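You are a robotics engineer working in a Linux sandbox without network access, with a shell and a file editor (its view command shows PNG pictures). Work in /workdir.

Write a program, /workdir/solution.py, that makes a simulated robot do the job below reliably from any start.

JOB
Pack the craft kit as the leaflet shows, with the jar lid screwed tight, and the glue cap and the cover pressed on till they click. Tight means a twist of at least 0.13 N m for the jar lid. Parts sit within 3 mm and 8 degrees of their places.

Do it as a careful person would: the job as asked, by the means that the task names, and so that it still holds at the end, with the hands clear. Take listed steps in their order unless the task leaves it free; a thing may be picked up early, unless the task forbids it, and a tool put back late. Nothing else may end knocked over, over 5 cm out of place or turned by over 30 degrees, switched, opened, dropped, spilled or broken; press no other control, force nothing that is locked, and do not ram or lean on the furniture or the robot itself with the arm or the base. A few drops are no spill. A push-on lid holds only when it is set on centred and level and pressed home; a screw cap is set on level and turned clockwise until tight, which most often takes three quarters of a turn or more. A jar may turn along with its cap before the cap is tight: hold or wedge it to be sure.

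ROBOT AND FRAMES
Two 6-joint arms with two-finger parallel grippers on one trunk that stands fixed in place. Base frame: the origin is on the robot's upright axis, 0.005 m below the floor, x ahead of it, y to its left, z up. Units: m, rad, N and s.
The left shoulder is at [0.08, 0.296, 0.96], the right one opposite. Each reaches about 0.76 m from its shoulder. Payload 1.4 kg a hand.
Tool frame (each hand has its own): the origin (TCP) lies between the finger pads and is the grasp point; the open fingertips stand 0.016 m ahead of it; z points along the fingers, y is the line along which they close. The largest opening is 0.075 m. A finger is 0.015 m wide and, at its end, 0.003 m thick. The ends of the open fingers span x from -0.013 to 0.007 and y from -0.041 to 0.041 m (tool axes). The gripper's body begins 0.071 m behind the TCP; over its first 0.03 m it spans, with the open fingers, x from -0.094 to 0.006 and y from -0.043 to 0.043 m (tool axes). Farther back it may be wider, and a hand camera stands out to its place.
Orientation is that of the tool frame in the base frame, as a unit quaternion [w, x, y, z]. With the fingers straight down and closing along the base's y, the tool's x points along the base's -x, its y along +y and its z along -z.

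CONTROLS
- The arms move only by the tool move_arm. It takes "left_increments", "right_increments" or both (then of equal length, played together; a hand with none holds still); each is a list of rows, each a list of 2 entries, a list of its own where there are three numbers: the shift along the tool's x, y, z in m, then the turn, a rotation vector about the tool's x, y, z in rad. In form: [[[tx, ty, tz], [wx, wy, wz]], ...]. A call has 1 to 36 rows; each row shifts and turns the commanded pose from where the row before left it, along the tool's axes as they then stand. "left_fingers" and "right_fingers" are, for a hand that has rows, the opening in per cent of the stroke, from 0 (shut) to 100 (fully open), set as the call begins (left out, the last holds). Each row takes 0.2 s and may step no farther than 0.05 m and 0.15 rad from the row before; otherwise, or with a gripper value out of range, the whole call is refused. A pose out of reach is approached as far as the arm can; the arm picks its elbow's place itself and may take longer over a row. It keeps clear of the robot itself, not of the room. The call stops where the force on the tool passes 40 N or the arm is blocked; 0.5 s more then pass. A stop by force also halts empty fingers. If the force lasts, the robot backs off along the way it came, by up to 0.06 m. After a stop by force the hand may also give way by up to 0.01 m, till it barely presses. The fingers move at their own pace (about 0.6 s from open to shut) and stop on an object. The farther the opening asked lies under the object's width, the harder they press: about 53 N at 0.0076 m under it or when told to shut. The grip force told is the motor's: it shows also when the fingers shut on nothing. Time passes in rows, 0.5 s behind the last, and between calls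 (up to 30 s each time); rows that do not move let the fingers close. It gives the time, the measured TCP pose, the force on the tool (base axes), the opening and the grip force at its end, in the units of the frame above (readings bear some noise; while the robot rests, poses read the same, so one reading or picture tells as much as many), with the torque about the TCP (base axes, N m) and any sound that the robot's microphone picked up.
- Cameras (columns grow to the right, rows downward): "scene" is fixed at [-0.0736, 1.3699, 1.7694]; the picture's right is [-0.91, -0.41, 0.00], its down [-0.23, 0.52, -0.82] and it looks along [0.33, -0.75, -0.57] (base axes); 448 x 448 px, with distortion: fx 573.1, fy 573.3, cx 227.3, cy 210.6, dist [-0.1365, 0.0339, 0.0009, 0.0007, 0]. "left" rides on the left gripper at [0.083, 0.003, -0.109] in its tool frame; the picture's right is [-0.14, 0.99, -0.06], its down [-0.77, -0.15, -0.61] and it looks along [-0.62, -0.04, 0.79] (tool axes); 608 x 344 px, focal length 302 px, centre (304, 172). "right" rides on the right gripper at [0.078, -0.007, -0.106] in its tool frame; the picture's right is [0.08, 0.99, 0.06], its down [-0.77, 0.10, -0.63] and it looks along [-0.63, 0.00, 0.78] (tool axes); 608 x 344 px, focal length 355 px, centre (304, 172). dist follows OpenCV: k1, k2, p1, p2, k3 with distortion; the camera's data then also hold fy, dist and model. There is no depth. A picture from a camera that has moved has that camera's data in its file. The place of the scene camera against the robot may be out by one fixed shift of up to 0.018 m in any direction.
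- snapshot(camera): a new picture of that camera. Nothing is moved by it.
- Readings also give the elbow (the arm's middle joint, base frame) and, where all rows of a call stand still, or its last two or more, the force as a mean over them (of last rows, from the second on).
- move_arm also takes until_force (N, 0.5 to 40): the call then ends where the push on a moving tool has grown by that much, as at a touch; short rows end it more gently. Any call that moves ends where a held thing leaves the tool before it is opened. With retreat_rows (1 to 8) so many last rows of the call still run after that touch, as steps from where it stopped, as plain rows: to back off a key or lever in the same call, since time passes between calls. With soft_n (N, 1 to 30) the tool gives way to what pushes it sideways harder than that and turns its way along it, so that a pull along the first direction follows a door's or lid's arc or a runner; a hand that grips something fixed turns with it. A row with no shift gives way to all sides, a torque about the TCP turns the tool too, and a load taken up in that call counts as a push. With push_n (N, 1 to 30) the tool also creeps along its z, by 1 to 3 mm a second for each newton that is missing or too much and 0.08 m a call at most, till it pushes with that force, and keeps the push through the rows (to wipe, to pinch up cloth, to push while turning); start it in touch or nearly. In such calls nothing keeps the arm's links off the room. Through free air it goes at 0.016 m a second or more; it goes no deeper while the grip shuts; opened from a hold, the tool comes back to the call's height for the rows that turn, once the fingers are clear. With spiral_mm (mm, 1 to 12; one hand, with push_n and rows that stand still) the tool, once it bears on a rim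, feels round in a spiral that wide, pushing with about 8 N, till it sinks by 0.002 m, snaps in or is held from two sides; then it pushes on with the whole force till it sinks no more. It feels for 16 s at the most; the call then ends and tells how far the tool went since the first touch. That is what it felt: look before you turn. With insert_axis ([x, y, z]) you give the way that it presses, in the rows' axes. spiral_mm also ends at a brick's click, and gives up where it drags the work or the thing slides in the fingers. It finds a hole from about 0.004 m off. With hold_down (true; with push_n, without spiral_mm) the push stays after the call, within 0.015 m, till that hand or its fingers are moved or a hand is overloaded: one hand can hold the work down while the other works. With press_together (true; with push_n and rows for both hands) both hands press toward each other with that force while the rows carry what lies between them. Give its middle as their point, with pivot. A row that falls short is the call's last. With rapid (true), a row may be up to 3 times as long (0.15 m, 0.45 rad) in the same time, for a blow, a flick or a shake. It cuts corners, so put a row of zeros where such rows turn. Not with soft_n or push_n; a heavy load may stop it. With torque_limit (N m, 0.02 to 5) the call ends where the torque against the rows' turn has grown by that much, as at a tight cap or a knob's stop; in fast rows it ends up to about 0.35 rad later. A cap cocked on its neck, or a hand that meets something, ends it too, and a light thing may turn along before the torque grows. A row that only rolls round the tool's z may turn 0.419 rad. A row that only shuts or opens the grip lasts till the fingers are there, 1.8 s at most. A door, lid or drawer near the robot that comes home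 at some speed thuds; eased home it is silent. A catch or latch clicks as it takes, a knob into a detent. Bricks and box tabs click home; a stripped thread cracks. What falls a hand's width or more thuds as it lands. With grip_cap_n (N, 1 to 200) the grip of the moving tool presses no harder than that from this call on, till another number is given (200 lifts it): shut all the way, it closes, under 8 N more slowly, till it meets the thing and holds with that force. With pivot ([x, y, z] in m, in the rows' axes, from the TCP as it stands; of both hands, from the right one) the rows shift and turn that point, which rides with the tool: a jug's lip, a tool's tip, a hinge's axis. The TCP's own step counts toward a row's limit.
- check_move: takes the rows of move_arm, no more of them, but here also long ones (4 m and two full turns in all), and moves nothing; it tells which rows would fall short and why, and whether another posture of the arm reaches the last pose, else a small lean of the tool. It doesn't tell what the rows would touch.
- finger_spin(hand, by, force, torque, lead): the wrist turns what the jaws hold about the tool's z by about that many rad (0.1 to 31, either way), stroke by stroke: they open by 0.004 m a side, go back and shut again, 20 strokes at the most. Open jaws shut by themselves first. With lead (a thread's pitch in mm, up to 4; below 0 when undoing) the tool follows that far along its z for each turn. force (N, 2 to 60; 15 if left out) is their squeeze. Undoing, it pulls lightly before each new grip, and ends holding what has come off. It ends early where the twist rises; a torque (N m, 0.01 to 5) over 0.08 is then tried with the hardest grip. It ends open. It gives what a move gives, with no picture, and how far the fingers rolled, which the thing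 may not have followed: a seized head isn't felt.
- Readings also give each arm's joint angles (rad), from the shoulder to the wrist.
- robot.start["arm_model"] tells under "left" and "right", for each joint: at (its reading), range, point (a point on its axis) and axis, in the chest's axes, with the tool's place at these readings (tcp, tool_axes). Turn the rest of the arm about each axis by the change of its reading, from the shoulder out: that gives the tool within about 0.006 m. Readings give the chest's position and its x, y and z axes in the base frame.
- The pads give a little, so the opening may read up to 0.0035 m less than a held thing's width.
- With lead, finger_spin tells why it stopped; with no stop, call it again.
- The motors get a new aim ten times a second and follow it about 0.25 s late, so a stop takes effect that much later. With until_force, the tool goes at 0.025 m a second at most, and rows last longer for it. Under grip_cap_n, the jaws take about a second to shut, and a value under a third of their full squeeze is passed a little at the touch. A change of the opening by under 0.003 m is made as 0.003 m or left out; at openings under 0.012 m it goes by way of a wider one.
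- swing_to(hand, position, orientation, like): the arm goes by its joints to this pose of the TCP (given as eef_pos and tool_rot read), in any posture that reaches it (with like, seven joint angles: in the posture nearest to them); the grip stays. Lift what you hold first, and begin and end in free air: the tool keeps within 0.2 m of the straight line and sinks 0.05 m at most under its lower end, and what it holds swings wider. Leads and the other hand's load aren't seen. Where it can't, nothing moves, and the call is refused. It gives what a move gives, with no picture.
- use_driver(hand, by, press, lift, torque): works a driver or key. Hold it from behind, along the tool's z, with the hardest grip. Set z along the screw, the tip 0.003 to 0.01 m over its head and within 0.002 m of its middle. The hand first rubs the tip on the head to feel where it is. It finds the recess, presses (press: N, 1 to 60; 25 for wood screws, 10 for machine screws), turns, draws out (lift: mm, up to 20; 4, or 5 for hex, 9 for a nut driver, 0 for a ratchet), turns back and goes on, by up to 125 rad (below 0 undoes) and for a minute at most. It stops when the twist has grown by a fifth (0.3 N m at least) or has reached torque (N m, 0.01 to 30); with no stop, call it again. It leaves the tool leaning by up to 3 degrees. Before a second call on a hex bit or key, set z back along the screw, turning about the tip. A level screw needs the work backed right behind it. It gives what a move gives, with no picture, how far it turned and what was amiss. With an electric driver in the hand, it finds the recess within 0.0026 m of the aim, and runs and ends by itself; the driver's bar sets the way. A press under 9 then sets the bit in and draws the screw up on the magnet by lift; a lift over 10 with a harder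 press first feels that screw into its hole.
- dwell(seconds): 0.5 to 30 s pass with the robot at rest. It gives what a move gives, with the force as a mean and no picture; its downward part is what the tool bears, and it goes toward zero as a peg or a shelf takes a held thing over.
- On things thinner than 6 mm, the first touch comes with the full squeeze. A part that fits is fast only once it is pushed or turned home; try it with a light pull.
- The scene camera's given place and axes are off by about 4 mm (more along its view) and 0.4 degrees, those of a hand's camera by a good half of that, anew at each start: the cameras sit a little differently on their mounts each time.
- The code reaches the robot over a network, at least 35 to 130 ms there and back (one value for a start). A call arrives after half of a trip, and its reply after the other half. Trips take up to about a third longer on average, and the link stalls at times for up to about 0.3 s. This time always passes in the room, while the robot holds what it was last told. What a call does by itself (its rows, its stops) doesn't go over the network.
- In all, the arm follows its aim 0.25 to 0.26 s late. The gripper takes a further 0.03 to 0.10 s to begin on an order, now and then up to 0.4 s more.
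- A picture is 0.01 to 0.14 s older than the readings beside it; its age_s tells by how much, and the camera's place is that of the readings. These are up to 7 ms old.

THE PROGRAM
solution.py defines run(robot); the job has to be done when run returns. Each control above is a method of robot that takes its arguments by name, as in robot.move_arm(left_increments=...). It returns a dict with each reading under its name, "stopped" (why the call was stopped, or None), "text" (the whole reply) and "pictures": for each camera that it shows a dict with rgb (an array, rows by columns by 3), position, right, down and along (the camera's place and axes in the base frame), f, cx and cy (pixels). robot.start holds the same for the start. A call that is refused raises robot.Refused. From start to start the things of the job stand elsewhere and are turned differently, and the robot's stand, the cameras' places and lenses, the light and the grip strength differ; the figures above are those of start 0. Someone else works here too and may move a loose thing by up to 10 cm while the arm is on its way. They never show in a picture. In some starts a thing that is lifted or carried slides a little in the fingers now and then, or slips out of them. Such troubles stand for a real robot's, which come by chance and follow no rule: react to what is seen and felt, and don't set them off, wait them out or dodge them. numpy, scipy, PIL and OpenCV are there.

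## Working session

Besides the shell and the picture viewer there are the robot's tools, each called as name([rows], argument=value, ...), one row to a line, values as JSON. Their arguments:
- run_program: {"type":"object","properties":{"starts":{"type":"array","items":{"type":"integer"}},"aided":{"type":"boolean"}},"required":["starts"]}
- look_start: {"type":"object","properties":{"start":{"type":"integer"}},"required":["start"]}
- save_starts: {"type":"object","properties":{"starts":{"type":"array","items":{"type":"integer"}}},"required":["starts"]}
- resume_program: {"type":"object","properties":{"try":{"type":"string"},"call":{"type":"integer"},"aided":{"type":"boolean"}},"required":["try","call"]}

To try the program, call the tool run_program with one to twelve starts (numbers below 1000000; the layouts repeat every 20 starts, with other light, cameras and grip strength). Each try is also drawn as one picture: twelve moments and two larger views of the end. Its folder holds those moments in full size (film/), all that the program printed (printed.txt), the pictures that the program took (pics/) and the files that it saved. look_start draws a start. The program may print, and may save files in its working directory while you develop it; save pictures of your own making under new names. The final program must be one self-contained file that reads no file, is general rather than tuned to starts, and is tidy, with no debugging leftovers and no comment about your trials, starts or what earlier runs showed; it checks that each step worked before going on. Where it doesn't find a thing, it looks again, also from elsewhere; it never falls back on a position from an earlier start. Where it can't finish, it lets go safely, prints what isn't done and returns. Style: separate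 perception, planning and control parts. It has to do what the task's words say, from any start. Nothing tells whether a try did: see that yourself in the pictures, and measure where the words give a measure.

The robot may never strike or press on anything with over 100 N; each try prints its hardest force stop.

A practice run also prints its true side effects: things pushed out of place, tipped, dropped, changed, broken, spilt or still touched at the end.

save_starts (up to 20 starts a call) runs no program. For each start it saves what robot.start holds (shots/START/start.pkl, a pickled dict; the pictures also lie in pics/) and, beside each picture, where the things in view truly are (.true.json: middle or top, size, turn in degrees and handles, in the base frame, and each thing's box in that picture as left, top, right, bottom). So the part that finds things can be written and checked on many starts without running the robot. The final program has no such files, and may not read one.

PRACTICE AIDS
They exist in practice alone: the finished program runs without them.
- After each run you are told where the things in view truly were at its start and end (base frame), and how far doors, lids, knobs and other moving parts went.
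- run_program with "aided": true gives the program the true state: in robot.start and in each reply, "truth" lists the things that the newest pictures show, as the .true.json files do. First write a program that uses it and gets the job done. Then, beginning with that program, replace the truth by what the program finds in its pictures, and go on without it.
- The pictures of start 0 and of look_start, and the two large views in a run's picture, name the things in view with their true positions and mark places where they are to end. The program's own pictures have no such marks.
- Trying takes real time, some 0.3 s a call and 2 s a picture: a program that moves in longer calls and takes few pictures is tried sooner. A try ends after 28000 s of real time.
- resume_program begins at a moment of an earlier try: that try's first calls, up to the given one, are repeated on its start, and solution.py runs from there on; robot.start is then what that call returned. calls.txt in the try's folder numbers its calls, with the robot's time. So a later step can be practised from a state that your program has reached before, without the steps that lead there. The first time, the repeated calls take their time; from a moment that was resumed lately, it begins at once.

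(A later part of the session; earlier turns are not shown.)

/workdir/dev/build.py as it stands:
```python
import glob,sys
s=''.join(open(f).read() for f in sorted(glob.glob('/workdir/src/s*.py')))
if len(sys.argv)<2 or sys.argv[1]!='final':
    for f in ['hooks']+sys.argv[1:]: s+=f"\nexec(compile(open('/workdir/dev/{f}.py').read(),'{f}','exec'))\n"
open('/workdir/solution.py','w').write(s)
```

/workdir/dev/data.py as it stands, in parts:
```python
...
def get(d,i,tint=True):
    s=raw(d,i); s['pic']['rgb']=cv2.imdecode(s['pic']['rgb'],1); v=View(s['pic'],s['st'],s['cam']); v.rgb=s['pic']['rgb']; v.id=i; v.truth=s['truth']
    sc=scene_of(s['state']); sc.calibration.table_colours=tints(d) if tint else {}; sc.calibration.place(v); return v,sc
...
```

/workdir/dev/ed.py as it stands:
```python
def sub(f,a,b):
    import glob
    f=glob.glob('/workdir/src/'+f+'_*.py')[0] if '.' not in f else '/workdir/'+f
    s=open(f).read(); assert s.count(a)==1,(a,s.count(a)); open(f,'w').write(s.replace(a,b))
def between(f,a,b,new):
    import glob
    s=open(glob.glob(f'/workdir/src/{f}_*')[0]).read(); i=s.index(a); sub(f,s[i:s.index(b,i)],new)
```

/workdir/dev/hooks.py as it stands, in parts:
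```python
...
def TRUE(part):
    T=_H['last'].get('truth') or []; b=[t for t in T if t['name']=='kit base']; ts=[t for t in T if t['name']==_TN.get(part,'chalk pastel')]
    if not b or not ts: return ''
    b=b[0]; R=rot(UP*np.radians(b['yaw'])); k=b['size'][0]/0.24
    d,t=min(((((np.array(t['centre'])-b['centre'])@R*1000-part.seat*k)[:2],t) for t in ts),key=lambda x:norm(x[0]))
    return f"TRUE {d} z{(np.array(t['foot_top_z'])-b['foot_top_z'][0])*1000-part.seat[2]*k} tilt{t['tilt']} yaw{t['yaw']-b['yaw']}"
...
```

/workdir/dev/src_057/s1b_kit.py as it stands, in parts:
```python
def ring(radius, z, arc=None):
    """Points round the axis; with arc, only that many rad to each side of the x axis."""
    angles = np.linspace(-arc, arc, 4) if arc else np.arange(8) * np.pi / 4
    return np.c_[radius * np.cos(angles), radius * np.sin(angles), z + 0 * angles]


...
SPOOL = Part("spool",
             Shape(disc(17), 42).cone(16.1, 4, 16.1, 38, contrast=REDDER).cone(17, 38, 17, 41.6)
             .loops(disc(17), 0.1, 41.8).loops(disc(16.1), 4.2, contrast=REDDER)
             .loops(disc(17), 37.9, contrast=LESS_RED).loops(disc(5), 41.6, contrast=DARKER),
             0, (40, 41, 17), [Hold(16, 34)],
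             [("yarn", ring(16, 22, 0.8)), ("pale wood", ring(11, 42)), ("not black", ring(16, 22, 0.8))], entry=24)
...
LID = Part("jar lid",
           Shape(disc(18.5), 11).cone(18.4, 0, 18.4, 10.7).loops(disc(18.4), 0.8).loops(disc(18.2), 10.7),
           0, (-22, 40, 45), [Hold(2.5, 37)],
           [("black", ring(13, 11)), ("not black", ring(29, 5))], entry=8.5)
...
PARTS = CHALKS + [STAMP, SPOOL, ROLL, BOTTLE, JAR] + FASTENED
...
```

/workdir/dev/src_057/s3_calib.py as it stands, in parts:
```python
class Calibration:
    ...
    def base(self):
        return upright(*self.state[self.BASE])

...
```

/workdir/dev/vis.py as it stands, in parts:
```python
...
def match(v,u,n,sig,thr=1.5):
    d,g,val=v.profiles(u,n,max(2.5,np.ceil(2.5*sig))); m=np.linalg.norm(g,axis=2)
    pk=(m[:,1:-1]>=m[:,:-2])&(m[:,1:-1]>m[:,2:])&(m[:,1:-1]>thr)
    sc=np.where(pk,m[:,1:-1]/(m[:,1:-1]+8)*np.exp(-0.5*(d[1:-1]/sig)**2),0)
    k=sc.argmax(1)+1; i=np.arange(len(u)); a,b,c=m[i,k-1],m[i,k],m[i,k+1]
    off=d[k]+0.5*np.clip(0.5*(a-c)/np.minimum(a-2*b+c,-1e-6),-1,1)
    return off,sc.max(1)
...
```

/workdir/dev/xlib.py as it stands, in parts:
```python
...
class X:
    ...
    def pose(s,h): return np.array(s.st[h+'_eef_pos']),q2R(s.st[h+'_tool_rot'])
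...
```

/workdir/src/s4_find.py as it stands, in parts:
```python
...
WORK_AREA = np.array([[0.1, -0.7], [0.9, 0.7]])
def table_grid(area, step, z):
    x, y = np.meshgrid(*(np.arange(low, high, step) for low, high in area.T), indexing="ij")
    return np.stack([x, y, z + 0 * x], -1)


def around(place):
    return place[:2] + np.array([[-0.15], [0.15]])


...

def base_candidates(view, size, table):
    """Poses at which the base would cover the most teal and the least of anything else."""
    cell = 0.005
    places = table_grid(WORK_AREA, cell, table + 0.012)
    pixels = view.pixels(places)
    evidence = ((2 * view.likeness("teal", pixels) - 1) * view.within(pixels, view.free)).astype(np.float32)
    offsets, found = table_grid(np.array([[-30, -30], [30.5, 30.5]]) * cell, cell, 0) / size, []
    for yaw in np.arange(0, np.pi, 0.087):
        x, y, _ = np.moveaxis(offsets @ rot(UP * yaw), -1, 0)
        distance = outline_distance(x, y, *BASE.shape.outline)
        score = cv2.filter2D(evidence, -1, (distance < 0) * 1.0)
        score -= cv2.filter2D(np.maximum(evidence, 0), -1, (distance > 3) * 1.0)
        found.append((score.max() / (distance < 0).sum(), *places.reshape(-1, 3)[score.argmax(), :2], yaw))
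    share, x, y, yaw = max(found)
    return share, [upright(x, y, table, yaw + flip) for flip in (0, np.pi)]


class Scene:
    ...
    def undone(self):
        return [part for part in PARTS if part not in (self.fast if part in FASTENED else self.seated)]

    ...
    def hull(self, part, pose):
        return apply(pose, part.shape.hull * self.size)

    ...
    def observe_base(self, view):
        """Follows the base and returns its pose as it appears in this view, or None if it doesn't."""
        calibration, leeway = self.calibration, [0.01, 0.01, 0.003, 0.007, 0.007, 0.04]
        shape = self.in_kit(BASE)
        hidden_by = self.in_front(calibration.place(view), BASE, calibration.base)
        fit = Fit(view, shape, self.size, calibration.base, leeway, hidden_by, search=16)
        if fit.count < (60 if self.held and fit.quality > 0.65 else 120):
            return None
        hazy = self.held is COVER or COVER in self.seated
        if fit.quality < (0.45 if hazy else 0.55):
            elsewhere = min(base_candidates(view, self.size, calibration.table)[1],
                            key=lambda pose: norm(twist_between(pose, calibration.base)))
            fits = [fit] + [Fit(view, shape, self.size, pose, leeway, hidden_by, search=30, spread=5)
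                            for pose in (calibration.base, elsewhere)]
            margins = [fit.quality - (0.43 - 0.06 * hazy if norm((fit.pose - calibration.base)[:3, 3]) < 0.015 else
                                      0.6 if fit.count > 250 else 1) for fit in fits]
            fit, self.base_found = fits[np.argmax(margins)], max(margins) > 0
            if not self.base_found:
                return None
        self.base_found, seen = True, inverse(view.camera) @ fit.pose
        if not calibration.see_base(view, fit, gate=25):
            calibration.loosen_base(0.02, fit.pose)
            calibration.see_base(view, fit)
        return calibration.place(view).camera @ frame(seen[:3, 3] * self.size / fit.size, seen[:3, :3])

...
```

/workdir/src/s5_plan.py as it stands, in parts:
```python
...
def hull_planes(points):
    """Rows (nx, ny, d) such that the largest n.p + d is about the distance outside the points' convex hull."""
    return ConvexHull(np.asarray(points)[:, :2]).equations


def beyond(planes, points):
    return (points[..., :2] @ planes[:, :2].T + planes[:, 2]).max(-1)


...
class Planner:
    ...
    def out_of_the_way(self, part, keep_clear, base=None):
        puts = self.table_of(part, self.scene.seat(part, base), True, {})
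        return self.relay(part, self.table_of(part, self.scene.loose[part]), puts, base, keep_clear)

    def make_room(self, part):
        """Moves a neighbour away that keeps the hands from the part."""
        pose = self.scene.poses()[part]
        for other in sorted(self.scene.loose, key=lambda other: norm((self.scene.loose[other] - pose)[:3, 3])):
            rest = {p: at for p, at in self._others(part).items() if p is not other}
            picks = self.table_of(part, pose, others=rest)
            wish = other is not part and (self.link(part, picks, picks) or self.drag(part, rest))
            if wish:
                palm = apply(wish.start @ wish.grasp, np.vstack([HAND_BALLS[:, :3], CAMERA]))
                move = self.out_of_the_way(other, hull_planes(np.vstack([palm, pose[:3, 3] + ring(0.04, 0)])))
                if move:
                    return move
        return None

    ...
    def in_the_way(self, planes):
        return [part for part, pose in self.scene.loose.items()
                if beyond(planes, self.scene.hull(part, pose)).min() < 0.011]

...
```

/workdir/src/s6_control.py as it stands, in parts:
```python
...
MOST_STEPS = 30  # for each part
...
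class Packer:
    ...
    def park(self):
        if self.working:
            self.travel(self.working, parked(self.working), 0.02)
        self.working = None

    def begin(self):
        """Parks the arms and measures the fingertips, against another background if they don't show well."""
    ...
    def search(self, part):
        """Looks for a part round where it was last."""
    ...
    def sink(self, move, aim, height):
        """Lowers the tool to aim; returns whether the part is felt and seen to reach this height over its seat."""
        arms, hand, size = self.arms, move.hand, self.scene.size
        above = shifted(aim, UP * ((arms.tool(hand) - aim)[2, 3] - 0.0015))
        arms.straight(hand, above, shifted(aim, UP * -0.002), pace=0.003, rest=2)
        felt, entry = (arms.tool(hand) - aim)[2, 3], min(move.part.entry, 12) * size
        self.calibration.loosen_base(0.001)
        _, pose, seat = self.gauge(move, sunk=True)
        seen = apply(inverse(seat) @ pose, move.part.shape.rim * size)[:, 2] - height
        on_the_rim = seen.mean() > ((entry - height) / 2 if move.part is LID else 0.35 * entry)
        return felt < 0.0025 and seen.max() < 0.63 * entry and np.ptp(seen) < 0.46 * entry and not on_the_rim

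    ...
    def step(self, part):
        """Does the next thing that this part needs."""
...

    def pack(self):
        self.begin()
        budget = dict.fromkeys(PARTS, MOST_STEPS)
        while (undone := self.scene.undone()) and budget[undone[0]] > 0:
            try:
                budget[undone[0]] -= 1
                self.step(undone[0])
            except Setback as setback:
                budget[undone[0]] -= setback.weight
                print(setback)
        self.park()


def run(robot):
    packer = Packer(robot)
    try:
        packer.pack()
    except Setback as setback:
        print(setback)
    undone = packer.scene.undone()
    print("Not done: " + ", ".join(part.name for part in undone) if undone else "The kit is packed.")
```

```bash
cd /workdir && cat > dev/t_sink.py <<'E'
import re,glob,numpy as np,sys
np.set_printoptions(suppress=True,precision=1,linewidth=200)
rows=[]
for f in sorted(g for r in sys.argv[1:] for g in glob.glob(f'runs/{r}*/log.txt')):
    mv=None
    for l in open(f):
        if l.startswith('MOVE'): mv=l
        m=re.search(r'move . n\d+ .* F \[(.*?)\]',l)
        if m: F=float(m[1].split()[2])
        m=re.match(r' gaugeS \[(.*?)\] TRUE \[(.*?)\] z\[(.*?)\] tilt(\d+)',l)
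        if m and 'chalk' in mv:
            s=np.array(m[1].split(),float); z=np.array(m[3].split(),float)
            rows.append((f[5:17],float(re.search(r' w([\d.]+)',mv)[1]),float(re.search(r'lean(\d+)',mv)[1]),s[2],np.hypot(s[3],s[4]),z[0],z[1],int(m[4]),F))
print(len(rows))
a=np.array([r[1:] for r in rows])
lev=(a[:,6]<=2)&(a[:,0]==15)
print('level w15 seen z hist',np.histogram(a[lev,2],np.arange(-2,9,0.5))[0])
for r in rows:
    if r[3]>2.0 or r[7]>3: print(r[0],np.array(r[1:]))
E
python dev/t_sink.py 04 05 | head -90
```

```text
362
level w15 seen z hist [ 2  1 16 57 71 67 43 27 16 15  5  1  0  0  1  0  2  1  0  0  0]
040_start161 [15.   7.   3.8  4.6  1.5 21.5  5.   3.9]
040_start161 [15.   7.   3.4  0.3  1.5 17.5  2.   5.7]
040_start161 [66.  27.   4.5 20.   2.5 20.5 19.   6.9]
040_start162 [15.  14.   2.3  0.1  1.5 16.5  1.  14.6]
040_start164 [15.   0.   2.4  0.3  1.5 16.5  0.   6.9]
040_start167 [15.  14.   3.4  7.1 -0.7 21.3  6.   9.4]
040_start168 [66.  21.   3.6  0.2  3.  19.   1.   2.5]
042_start171 [15.  14.   3.1  0.   4.  20.   1.  12.3]
042_start173 [15.  21.   3.   4.4 -0.3 18.7  5.   9.2]
042_start173 [15.  21.   2.6  0.1  1.7 15.7  0.   7.7]
042_start173 [15.   0.   2.1  0.2  1.7 15.7  0.   8.6]
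042_start173 [15.   9.   2.2  0.1  1.7 15.7  0.   6.1]
042_start181 [15.   0.   4.7  4.4  2.5 21.5  4.   6.8]
042_start181 [15.   0.   2.3  0.4  2.5 17.5  0.   4.7]
042_start198 [15.   0.   2.5  0.2  3.2 18.2  0.   6.9]
044_start205 [15.   7.   6.2  0.3  6.4 21.4  2.  11.5]
044_start205 [15.   0.   1.6  4.7  0.4 21.4  6.   7.6]
044_start205 [15.   0.   2.2  2.8  1.4 20.4  4.   4.9]
044_start205 [15.   0.   5.2  0.2  5.4 20.4  0.   9.5]
044_start205 [15.   0.   2.4  0.4  3.4 19.4  1.   8.8]
046_start216 [15.   7.   3.6  3.3  2.1 21.1  4.   5.8]
046_start216 [15.  14.   6.5  0.1  6.1 22.1  0.  12.5]
046_start217 [15.  27.   2.7  5.4  0.3 20.3  5.  10.9]
046_start219 [15.  14.   2.8  0.2  1.4 16.4  1.   7.6]
046_start222 [15.  14.   3.1  0.1  2.5 16.5  0.  15.6]
046_start222 [15.  14.   3.2  0.2  2.5 16.5  1.  14. ]
053_start215 [15.  14.   6.2  0.2  6.3 21.3  3.  13.3]
053_start231 [66.  21.   3.   0.1  3.  18.   1.   7.6]
055_start235 [15.  27.   3.   5.4  0.3 20.3  5.   7.6]
056_start238 [15.  14.   2.4  0.2  2.2 17.2  0.  10.4]
058_start239 [15.   0.   3.3  5.6  0.4 21.4  6.   3.9]
058_start239 [15.  21.   3.3  3.9  1.4 20.4  4.   8.4]
058_start241 [15.  14.   3.6  0.1  2.5 17.5  1.   6.5]
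058_start244 [15.   0.   2.7  0.9  3.5 20.5  3.   7.2]
058_start244 [15.   0.   2.3  0.5  2.5 20.5  3.   5.1]
058_start248 [15.   7.   2.1  0.3  1.  16.   0.   5.3]
058_start249 [15.   0.   2.2  0.5  1.2 16.2  0.  10.8]
059_start251 [66.  21.   2.4  0.1  2.  18.   3.   5.3]
059_start253 [15.   9.   6.2  0.5  6.7 20.7  1.   6.1]
059_start253 [15.   9.   2.3  0.8  1.7 15.7  0.   6.4]
059_start254 [15.   7.   2.7  0.1  3.2 18.2  0.  12. ]
059_start254 [15.   7.   2.8  0.1  3.2 18.2  0.  10.5]
059_start254 [15.   7.   2.8  0.3  3.2 18.2  0.  14.3]
059_start254 [15.   7.   2.8  0.1  3.2 18.2  0.  10.5]
059_start254 [15.  14.   3.7  5.9  0.2 22.2  6.   6.2]
059_start254 [15.  14.   2.7  0.1  2.2 17.2  0.   6.3]
059_start254 [15.  14.   2.8  0.2  2.2 17.2  0.   3.4]
059_start254 [15.  14.   3.1  0.4  2.2 18.2  1.   5. ]
059_start254 [15.  14.   2.5  0.2  2.2 17.2  0.   7.7]
059_start254 [15.  14.   2.7  0.4  2.2 17.2  1.   6. ]
059_start254 [15.  14.   3.9  5.8  0.2 22.2  6.   9.5]
059_start254 [15.  14.   2.5  0.5  2.2 18.2  1.   6. ]
059_start254 [66.  14.   1.4  3.   1.2 17.2  5.   5.2]
059_start257 [15.  21.   1.   4.8  0.3 19.3  4.  14.2]
059_start260 [15.   9.   2.5  4.8 -0.5 19.5  5.   6. ]
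059_start261 [15.  14.   3.6  5.8  0.5 21.5  6.   4.1]
059_start261 [15.  14.   4.   2.7  2.5 20.5  3.   4.6]
059_start261 [15.  14.   3.6  5.9  0.5 21.5  6.   4.3]
059_start261 [15.   7.   2.5  0.2  2.5 16.5  0.   8.4]
059_start261 [15.   7.   2.4  0.3  2.5 16.5  0.   6.3]
059_start261 [15.   7.   2.8  0.5  2.5 16.5  0.   7.9]
059_start261 [15.   7.   2.5  0.4  2.5 17.5  0.   9.1]
059_start261 [66.   7.   3.   5.1  2.5 18.5  5.   1.2]
```

```bash
cd /workdir && grep -n "^MOVE\|SETBACK" runs/059_start261/log.txt | head -12 | cut -c1-140; dev/ctx 059_start261 '420,505' 'yellow' | cut -c1-130; dev/ctx 059_start253 '170,215' 'yellow' | cut -c1-130
```

```text
41:MOVE @39 orange chalk relay right lean7 w15 cost1.4 [448.6  31.6] [ 425. -150.] cpu50
108:MOVE @58 yellow chalk relay left lean0 w15 cost1.5 [410.2 -58. ] [475. 400.] cpu52
173:MOVE @77 glue cap relay left lean0 w17 cost1.0 [435.1 111.4] [375. 225.] cpu55
211:MOVE @93 base slide left lean27 w22.6 cost0.1 [660.   99.1] [420.   39.1] cpu56
230:MOVE @103 orange chalk seat right lean14 w15 cost0.1 [ 420.  -151.4] [450.3 -43.4] cpu58
314:MOVE @136 yellow chalk seat left lean7 w15 cost0.1 [474.2 399.9] [450.2  -8.3] cpu61
324:SETBACK the yellow chalk has moved
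327:MOVE @141 yellow chalk seat left lean14 w15 cost0.3 [554.4 425. ] [450.2  -8.3] cpu62
481:SETBACK the hand doesn't get to its place
492:SETBACK the hand doesn't get to its place
504:MOVE @206 yellow chalk seat left lean7 w15 cost0.7 [516.2 419.5] [455.1 -10.3] cpu66
675:SETBACK the yellow chalk doesn't go in
 fit 65 yellow chalk q0.63 c0.08 sh0.47 n112 [-3.6 -0.4 1.2 -0.4 5.1 -0. ]
 fit 65 yellow chalk q0.62 c0.01 sh0.40 n66 [-6.3 0.8 1.9 0.1 -1.4 0. ]
 gaugeS [ 1. -0.4 4. 0.2 -2.7 0.2] TRUE [-0.5 0.5] z[ 2.5 20.5] tilt3 yaw-180.0
 #174 move l n5 t269.6 [451.5 -32.6 770.5] F [ 2.6 -0.6 3.3] Mz 0.0 o 0.0135 
 #175 move l n5 t271.2 [454.2 -33.3 780.8] F [ 1.7 -1.8 -0.5] Mz -0.02 o 0.0135 
 fit 66 yellow chalk q0.77 c0.09 sh0.44 n104 [-1. -0. 1.2 0. -0.1 0. ]
 fit 66 yellow chalk q0.81 c0.09 sh0.44 n104 [ 0.1 0. 0.4 0.1 -1.2 0. ]
 gauge [ 1.6 -0.9 12.2 -0.3 -3.4 0.1] TRUE [-0.7 -2.5] z[ 8.5 28.5] tilt5 yaw-180.0
 #177 move l n2 t272.5 [455. -32.7 779. ] F [-5. 3.4 0.6] Mz 0.08 o 0.0135 uf 
 #178 move l n2 t273.4 [456.2 -32.8 778.5] F [-2.4 1.8 0.1] Mz 0.03 o 0.0135 uf 
 #179 move l n2 t274.4 [454.7 -32. 778.2] F [ 2.1 -1.3 -0.1] Mz 0.0 o 0.0135 uf 
 fit 67 yellow chalk q0.83 c0.12 sh0.44 n104 [-0.2 -0. 0.2 0. -0.1 0. ]
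 fit 67 yellow chalk q0.83 c0.12 sh0.44 n104 [ 0.1 -0. -0.1 0. -0.5 0. ]
 gauge [-3.8 -0.4 10.1 0. 0. -0.2] TRUE [-0.4 2.5] z[ 8.5 23.5] tilt1 yaw-181.0
 #181 move l n5 t276.3 [459.9 -31.3 777.1] F [-5.3 3.5 1.1] Mz 0.04 o 0.0135 uf 
 fit 68 yellow chalk q0.82 c0.11 sh0.44 n104 [ 0.5 0. -0.5 0. -0.1 0. ]
 fit 68 yellow chalk q0.84 c0.11 sh0.44 n104 [ 1.1 0.1 -1. 0.1 -0.9 0. ]
 gauge [ 0.4 -0.6 8.7 -0. -0.2 -0.3] TRUE [-0.6 -1.5] z[ 7.5 23.5] tilt1 yaw-181.0
 #183 move l n2 t277.5 [459.8 -29.9 776.4] F [ 5.1 -4. -1.1] Mz -0.01 o 0.0135 uf 
 #184 move l n2 t278.4 [461.7 -30.5 778.4] F [ 5.7 -4.2 -0.8] Mz 0.02 o 0.0135 uf 
 fit 69 yellow chalk q0.80 c0.13 sh0.44 n104 [ 0.3 -0. -0.3 0. -0.1 0. ]
 fit 69 yellow chalk q0.82 c0.13 sh0.44 n104 [ 0.9 0. -0.9 0.1 -0.9 0. ]
 gauge [ 1.2 0.7 8.5 0.1 -0.1 0.3] TRUE [ 0.4 -1.5] z[ 7.5 22.5] tilt1 yaw-180.0
 #186 move l n8 t281.0 [461.9 -31.8 772.1] F [-3.9 2.8 4.3] Mz 0.04 o 0.0135 
 fit 70 yellow chalk q0.71 c0.09 sh0.41 n92 [-0.8 -0. -1.3 0. -0.1 0. ]
 fit 70 yellow chalk q0.85 c0.10 sh0.42 n95 [ 1.5 0.1 -0.2 0.4 -5.9 0. ]
 gaugeS [ 3.4 -0.2 3.6 0.3 -5.9 0. ] TRUE [-0.7 -2.5] z[ 0.5 21.5] tilt6 yaw-180.0
 #188 move l n5 t283.0 [463.5 -32. 780.3] F [-4.1 2.5 -0.3] Mz 0.0 o 0.0135 
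 fit 71 yellow chalk q0.81 c0.09 sh0.44 n105 [ 0.1 0. -0. 0. 0. 0. ]
 fit 71 yellow chalk q0.80 c0.09 sh0.44 n105 [ 0. 0. 0. -0. 0. -0.]
 gauge [ 4.6 -0.8 10.4 0. -6.2 0. ] TRUE [-0.7 -3.5] z[ 6.5 28.5] tilt7 yaw-180.0
 #190 move l n5 t284.8 [454.3 -26.4 777.3] F [ 3.6 -3.3 0.9] Mz -0.02 o 0.0135 uf 
 #191 move l n2 t285.8 [455.8 -27.5 780.5] F [-2.9 1.7 0.3] Mz 0.0 o 0.0135 uf 
 #192 move l n2 t286.7 [455.6 -28.1 780.5] F [-2.5 0.9 0.1] Mz -0.01 o 0.0135 uf 
 #193 move l n2 t287.7 [454.5 -27. 778.7] F [ 2.2 -2.8 -1.7] Mz 0.02 o 0.0135 uf 
SETBACK the hand doesn't get to its place
 #194 move l n7 t289.7 [453.8 -26. 813.1] F [ 0.1 0.2 -0.6] Mz 0.02 o 0.0135 
 #195 move l n22 t294.7 [545.8 411.8 779.9] F [-4.3 -1.7 1.5] Mz -0.02 o 0.0135 
 fit 72 yellow chalk q0.73 c0.10 sh0.44 n105 [ 0.4 0.3 -0.8 0.1 -0.1 -0. ]
 fit 72 yellow chalk q0.73 c0.11 sh0.44 n105 [ 1. 0.6 -1.6 0.6 -1.1 -0. ]
 #197 move l n7 t296.8 [550.8 411.6 759.6] F [-0.2 -1.1 -1.2] Mz -0.05 o 0.0135 uf 
 #198 move l n2 t297.8 [554.4 412.4 765.2] F [0. 0.3 1. ] Mz -0.02 o 0.0135 uf 
 #199 move l n2 t298.9 [550.4 410.9 763.5] F [-4.8 0.3 0.7] Mz 0.05 o 0.0135 uf 
 #200 move l n2 t299.8 [549.1 411.6 761.7] F [-3.8 -1.1 0.3] Mz -0.01 o 0.0135 uf 
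SETBACK the hand doesn't get to its place
 #201 move l n2 t301.0 [546.5 410.8 758.6] F [ 3.9 1.3 -1.7] Mz 0.0 o 0.0295 
 #202 move l n8 t303.1 [545.6 410.1 802.3] F [ 0. 0. -1.2] Mz 0.03 o 0.0295 
 #203 move l n14 t306.6 [501.1 424.1 916.3] F [5.6 0.9 1.1] Mz 0.01 o 0.0043 
 fit 73 yellow chalk q0.81 c0.02 sh0.51 n81 [-0.9 -1. 14.8 1.6 0.4 -0.8]
 fit 73 yellow chalk q0.59 c0.00 sh0.64 n101 [-0.3 -0.3 0. -0. -0. -0.2]
 DOUBT yellow chalk False TRUE [-30.6 0.1] z[ 0.5 14.5] tilt0 yaw0.0
 #205 move l n24 t312.3 [555.5 357.5 918.9] F [2.2 0.9 0.6] Mz 0.0 o 0.0043 
 FIND {'yellow chalk': [516.0, 420.0]}
MOVE @206 yellow chalk seat left lean7 w15 cost0.7 [516.2 419.5] [455.1 -10.3] cpu66
 #207 move l n16 t316.6 [530.3 410. 778.8] F [-3.2 -2. 0.8] Mz 0.03 o 0.0293 
 DONE orange chalk TRUE [0.4 1.1] z[-0.3 13.7] tilt0 yaw0.0
MOVE @95 yellow chalk seat right lean21 w15 cost0.3 [334.8 194.9] [ 379.9 -125.7] cpu49
 #96 move l n16 t157.8 [ 245.4 273.7 1039.7] F [ 0.8 0.6 -1.1] Mz 0.0 o 0.02 
 #97 move r n19 t162.2 [337.9 179.6 796.8] F [-2.8 -5.1 0.1] Mz 0.0 o 0.0284 
 fit 39 yellow chalk q0.71 c0.71 sh1.00 n233 [-1. -2.2 -0.8 0. 0.1 0.2]
 #99 move r n2 t163.3 [336.8 180. 787.1] F [1.5 3.2 0. ] Mz -0.07 o 0.0284 
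 #100 move r n2 t164.3 [337.2 182.8 791.1] F [-3.9 -5.7 0.5] Mz -0.01 o 0.0284 
 #101 move r n2 t165.2 [336.3 182.2 789.4] F [-1. -1.8 -1.2] Mz 0.0 o 0.0284 
 fit 40 yellow chalk q0.72 c0.49 sh1.00 n234 [-0.2 0.7 1.3 0.2 0.2 -0.1]
 #103 move r n7 t167.3 [336.7 185. 776.1] F [-1.9 -4.6 0.4] Mz 0.03 o 0.0284 uf 
 #104 move r n3 t169.3 [336.7 186.1 776.8] F [-3.7 -5.4 1.3] Mz 0.02 o 0.0131 {'grip_cap_n': 25} 
 fit 41 yellow chalk q0.64 c0.08 sh0.40 n93 [ 0.3 1.4 4.5 0.1 -0. 0. ]
 fit 41 yellow chalk q0.65 c0.08 sh0.40 n93 [ 0. 0.1 -0. 0.1 -0. 0. ]
 #106 move r n2 t171.0 [337.1 186.1 777.3] F [ 0.7 -0.9 -0.2] Mz 0.01 o 0.0292 
 #107 move r n3 t172.1 [336.2 186.3 778.2] F [ 3. 4.8 -1.3] Mz -0.02 o 0.0292 uf 
 #108 move r n3 t173.3 [337.8 187.4 782.9] F [-3.5 -6.5 0.2] Mz 0.0 o 0.0292 uf 
 #109 move r n3 t174.4 [336.3 186.1 779. ] F [ 2. 3.6 -1.3] Mz 0.01 o 0.0292 uf 
 #110 move r n3 t175.6 [335.9 185.6 779.3] F [ 3.3 5.9 -0.4] Mz 0.0 o 0.0292 uf 
 #111 move r n3 t177.9 [337.9 188. 783.5] F [-3.6 -5.1 0.5] Mz 0.01 o 0.0 {'grip_cap_n': 25} 
SETBACK the fingers missed the yellow chalk
 #112 move r n2 t179.5 [338. 188.1 783.9] F [-0.5 0.2 0. ] Mz 0.01 o 0.029 
 #113 move r n8 t181.7 [336.6 185.9 819.3] F [ 4.3 5.7 -0.2] Mz 0.02 o 0.029 
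 #114 move r n18 t185.9 [ 244. -271.6 1039.8] F [ 0. -0.6 0.1] Mz 0.05 o 0.021 
 #115 move l n13 t189.1 [342.9 217.6 938.7] F [-2.7 1.7 -0.5] Mz 0.01 o 0.0042 
 #117 move l n25 t194.8 [306.5 149. 935.3] F [ 3. -0.4 1. ] Mz -0.01 o 0.0042 
 FIND {'yellow chalk': [335.0, 195.0]}
MOVE @118 yellow chalk seat left lean9 w15 cost0.7 [335. 195.3] [ 379.9 -125.7] cpu50
 #119 move l n29 t201.9 [340.6 182.5 790.5] F [-0.3 0.2 1.6] Mz 0.02 o 0.0292 
 fit 44 yellow chalk q0.71 c0.93 sh1.00 n238 [-2. -2.2 0.2 0. -0. 0. ]
 #121 move l n2 t202.9 [337.2 183.5 782.4] F [1.4 0.2 0.7] Mz -0.02 o 0.0292 
 fit 45 yellow chalk q0.73 c0.90 sh1.00 n239 [ 0.2 -0.3 0.5 0. -0.2 0.2]
 #123 move l n7 t205.1 [337.7 182.2 771.7] F [0.8 0.2 1.5] Mz -0.02 o 0.0292 uf 
 #124 move l n3 t206.2 [337.6 184.1 770.4] F [ 0.3 -1.5 0.2] Mz 0.0 o 0.0292 uf 
 #125 move l n3 t208.2 [337.6 183.6 770.2] F [-1.6 0.3 1.5] Mz -0.01 o 0.0132 {'grip_cap_n': 25} 
 fit 46 yellow chalk q0.75 c0.21 sh0.47 n112 [ 0.1 0.8 -0.4 -0. 0. 0. ]
```

```bash
cd /workdir/dev && cat > e_.py <<'E'
from ed import *
sub('s4','''def base_candidates(view, size, table):
    """Poses at which the base would cover the most teal and the least of anything else."""
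    cell = 0.005
    places = table_grid(WORK_AREA, cell, table + 0.012)
    pixels = view.pixels(places)
''','''def base_candidates(view, size, table, area=WORK_AREA):
    """Poses in this area at which the base would cover the most teal and the least of anything else."""
    cell = 0.005
    places = table_grid(WORK_AREA, cell, table + 0.012)
    pixels, inside = view.pixels(places), ((places[..., :2] >= area[0]) & (places[..., :2] <= area[1])).all(-1)
''')
sub('s4','''        score = cv2.filter2D(evidence, -1, (distance < 0) * 1.0)
        score -= cv2.filter2D(np.maximum(evidence, 0), -1, (distance > 3) * 1.0)
''','''        score = cv2.filter2D(evidence, -1, (distance < 0) * 1.0)
        score = np.where(inside, score - cv2.filter2D(np.maximum(evidence, 0), -1, (distance > 3) * 1.0), -np.inf)
''')
sub('s4','''            elsewhere = min(base_candidates(view, self.size, calibration.table)[1],
''','''            elsewhere = min(base_candidates(view, self.size, calibration.table, around(calibration.base[:3, 3]))[1],
''')
sub('s5','''                move = self.out_of_the_way(other, hull_planes(np.vstack([palm, pose[:3, 3] + ring(0.04, 0)])))
''','''                planes = hull_planes(np.vstack([palm, pose[:3, 3] + ring(0.04, 0)]))
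                move = beyond(planes, self.scene.hull(other, self.scene.loose[other])).min() < 0.02 and \\
                    self.out_of_the_way(other, planes - [0, 0, 0.02])
''')
sub('s6','''        on_the_rim = seen.mean() > ((entry - height) / 2 if move.part is LID else 0.35 * entry)
''','''        if move.part is SPOOL and not height:
            return seen.mean() < entry  # halfway down its post, it slides the rest when it is let go
        on_the_rim = seen.mean() > (entry - height * (move.part is LID)) / 2
''')
E
python e_.py; grep -n "keep_clear" ../src/s5_plan.py
```

```text
310:    def resting_places(self, part, base, keep_clear):
319:        if keep_clear is not None:
320:            room = np.minimum(room, beyond(keep_clear, rims).min(1) - 0.005)
334:    def relay(self, part, picks, puts, base=None, keep_clear=None):
336:        places, rests, best = self.resting_places(part, base, keep_clear), [], None
342:                                    [np.inf if keep_clear is None else 5]) for toll, rest in rests]
442:    def out_of_the_way(self, part, keep_clear, base=None):
444:        return self.relay(part, self.table_of(part, self.scene.loose[part]), puts, base, keep_clear)
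```

```bash
cd /workdir/dev && cat > e_.py <<'E'
from ed import *
sub('s5','''                planes = hull_planes(np.vstack([palm, pose[:3, 3] + ring(0.04, 0)]))
                move = beyond(planes, self.scene.hull(other, self.scene.loose[other])).min() < 0.02 and \\
                    self.out_of_the_way(other, planes - [0, 0, 0.02])
''','''                planes = hull_planes(np.vstack([palm, pose[:3, 3] + ring(0.025, 0)])) - [0, 0, 0.015]
                move = other in self.in_the_way(planes) and self.out_of_the_way(other, planes)
''')
sub('s6','''        on_the_rim = seen.mean() > (entry - height * (move.part is LID)) / 2
''','''        on_the_rim = seen.mean() > (entry - height if move.part is LID else entry) / 2
''')
between('s6','''    def pack(self):''','''def run(robot):''','''    def pack(self):
        """Works through the leaflet. When a part has used half of its steps up, the base is looked for anew."""
        self.begin()
        budget, doubted = dict.fromkeys(PARTS, MOST_STEPS), set()
        while (part := next(iter(self.scene.undone()), None)) and budget[part] > 0:
            if budget[part] < MOST_STEPS / 2 and part not in doubted:
                doubted.add(part)
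                self.scene.base_found = False
            try:
                budget[part] -= 1
                self.step(part)
            except Setback as setback:
                budget[part] -= setback.weight
                print(setback)
        self.park()


''')
E
python e_.py; tail -32 ../src/s6_control.py; python build.py; cat models.py | head -20; cat > t_.py <<'E'
from data import *
v,sc=get('/workdir/runs/059_start259',135)
print(sc.calibration.state[30:34]); print(sc.observe_base(v) is not None, sc.calibration.state[30:34]*[1000,1000,1000,57.3])
E
python t_.py
```

```text
        if not move:
            self.survey()
            raise Setback(f"no way to get at the {part.name}", 10)
        if part is COVER and move.kind == "seat":
            self.inspect([other for other in scene.seated if other not in CARRIER.values()])
        self.execute(move)

    def pack(self):
        """Works through the leaflet. When a part has used half of its steps up, the base is looked for anew."""
        self.begin()
        budget, doubted = dict.fromkeys(PARTS, MOST_STEPS), set()
        while (part := next(iter(self.scene.undone()), None)) and budget[part] > 0:
            if budget[part] < MOST_STEPS / 2 and part not in doubted:
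                doubted.add(part)
                self.scene.base_found = False
            try:
                budget[part] -= 1
                self.step(part)
            except Setback as setback:
                budget[part] -= setback.weight
                print(setback)
        self.park()


def run(robot):
    packer = Packer(robot)
    try:
        packer.pack()
    except Setback as setback:
        print(setback)
    undone = packer.scene.undone()
    print("Not done: " + ", ".join(part.name for part in undone) if undone else "The kit is packed.")
# parametric shapes for bundle fitting (dev only)
import glob
for f_ in sorted(glob.glob('/workdir/src/s*.py')): exec(compile(open(f_).read(),f_,'exec'))
import pickle,glob
def base_shape_g(g):
    s=Shape((240,150,12.5),41,3.0).block((240,g['H'],g['rl']),0,g['zl']).block((g['dw'],g['dh'],g['rd']),g['zl'],g['zd'])
    rim=g['zd']-g['ch']
    for i in range(4):
        at=(g['s0']+i*g['sp'],g['sy']); s.pocket((g['sw'],g['sl'],0),g['zf'],rim,at).loops((g['kw'],g['kl'],0),g['zf'],at=at)
    s.pocket((g['qw'],g['qw'],0),g['zf'],rim,(g['qx'],g['qy']))
    for k in 'jb': s.pocket(disc(g[k+'r']),g['zf'],rim,(g[k+'x'],g[k+'y']))
    for k in 'ph':
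        at=(g[k+'x'],g[k+'y']); r=g[k+'r']; s.cone(r,g['zd'],r,g[k+'z'],at).loops(disc(r),g['zd'],g[k+'z'],at=at)
    return s
GB=dict(H=150,rl=12.5,zl=4.5,dw=226.4,dh=136.2,rd=6.5,zd=17,zf=10,s0=-92,sp=33,sy=-26,sw=16.6,sl=67.6,kw=12.2,kl=56.4,ch=1.2,qx=45,qy=-40,qw=31.6,jx=-22,jy=40,jr=18.8,bx=-85,by=40,br=13.8,px=40,py=41,pr=3.8,pz=40,hx=84,hy=-1,hr=11.3,hz=28.2)
def finger_shape(g,o):
    s=Shape(2,2,0,0,1,1.0)
    for sy in(-1,1):
        s.lines(*[(x,sy*(o*500+y),z) for x,y,z in[(g['ax'],0,-10),(g['bx'],0,g['tz']),(g['cx'],0,g['tz']),(g['cx'],g['dy'],g['tz']),(g['cx'],g['ey'],-12)]])
    return s
[ 0.39675908  0.03149175  0.74634499 -1.3440562 ]
False [396.75908056  31.4917459  746.34498972 -77.0144205 ]
```

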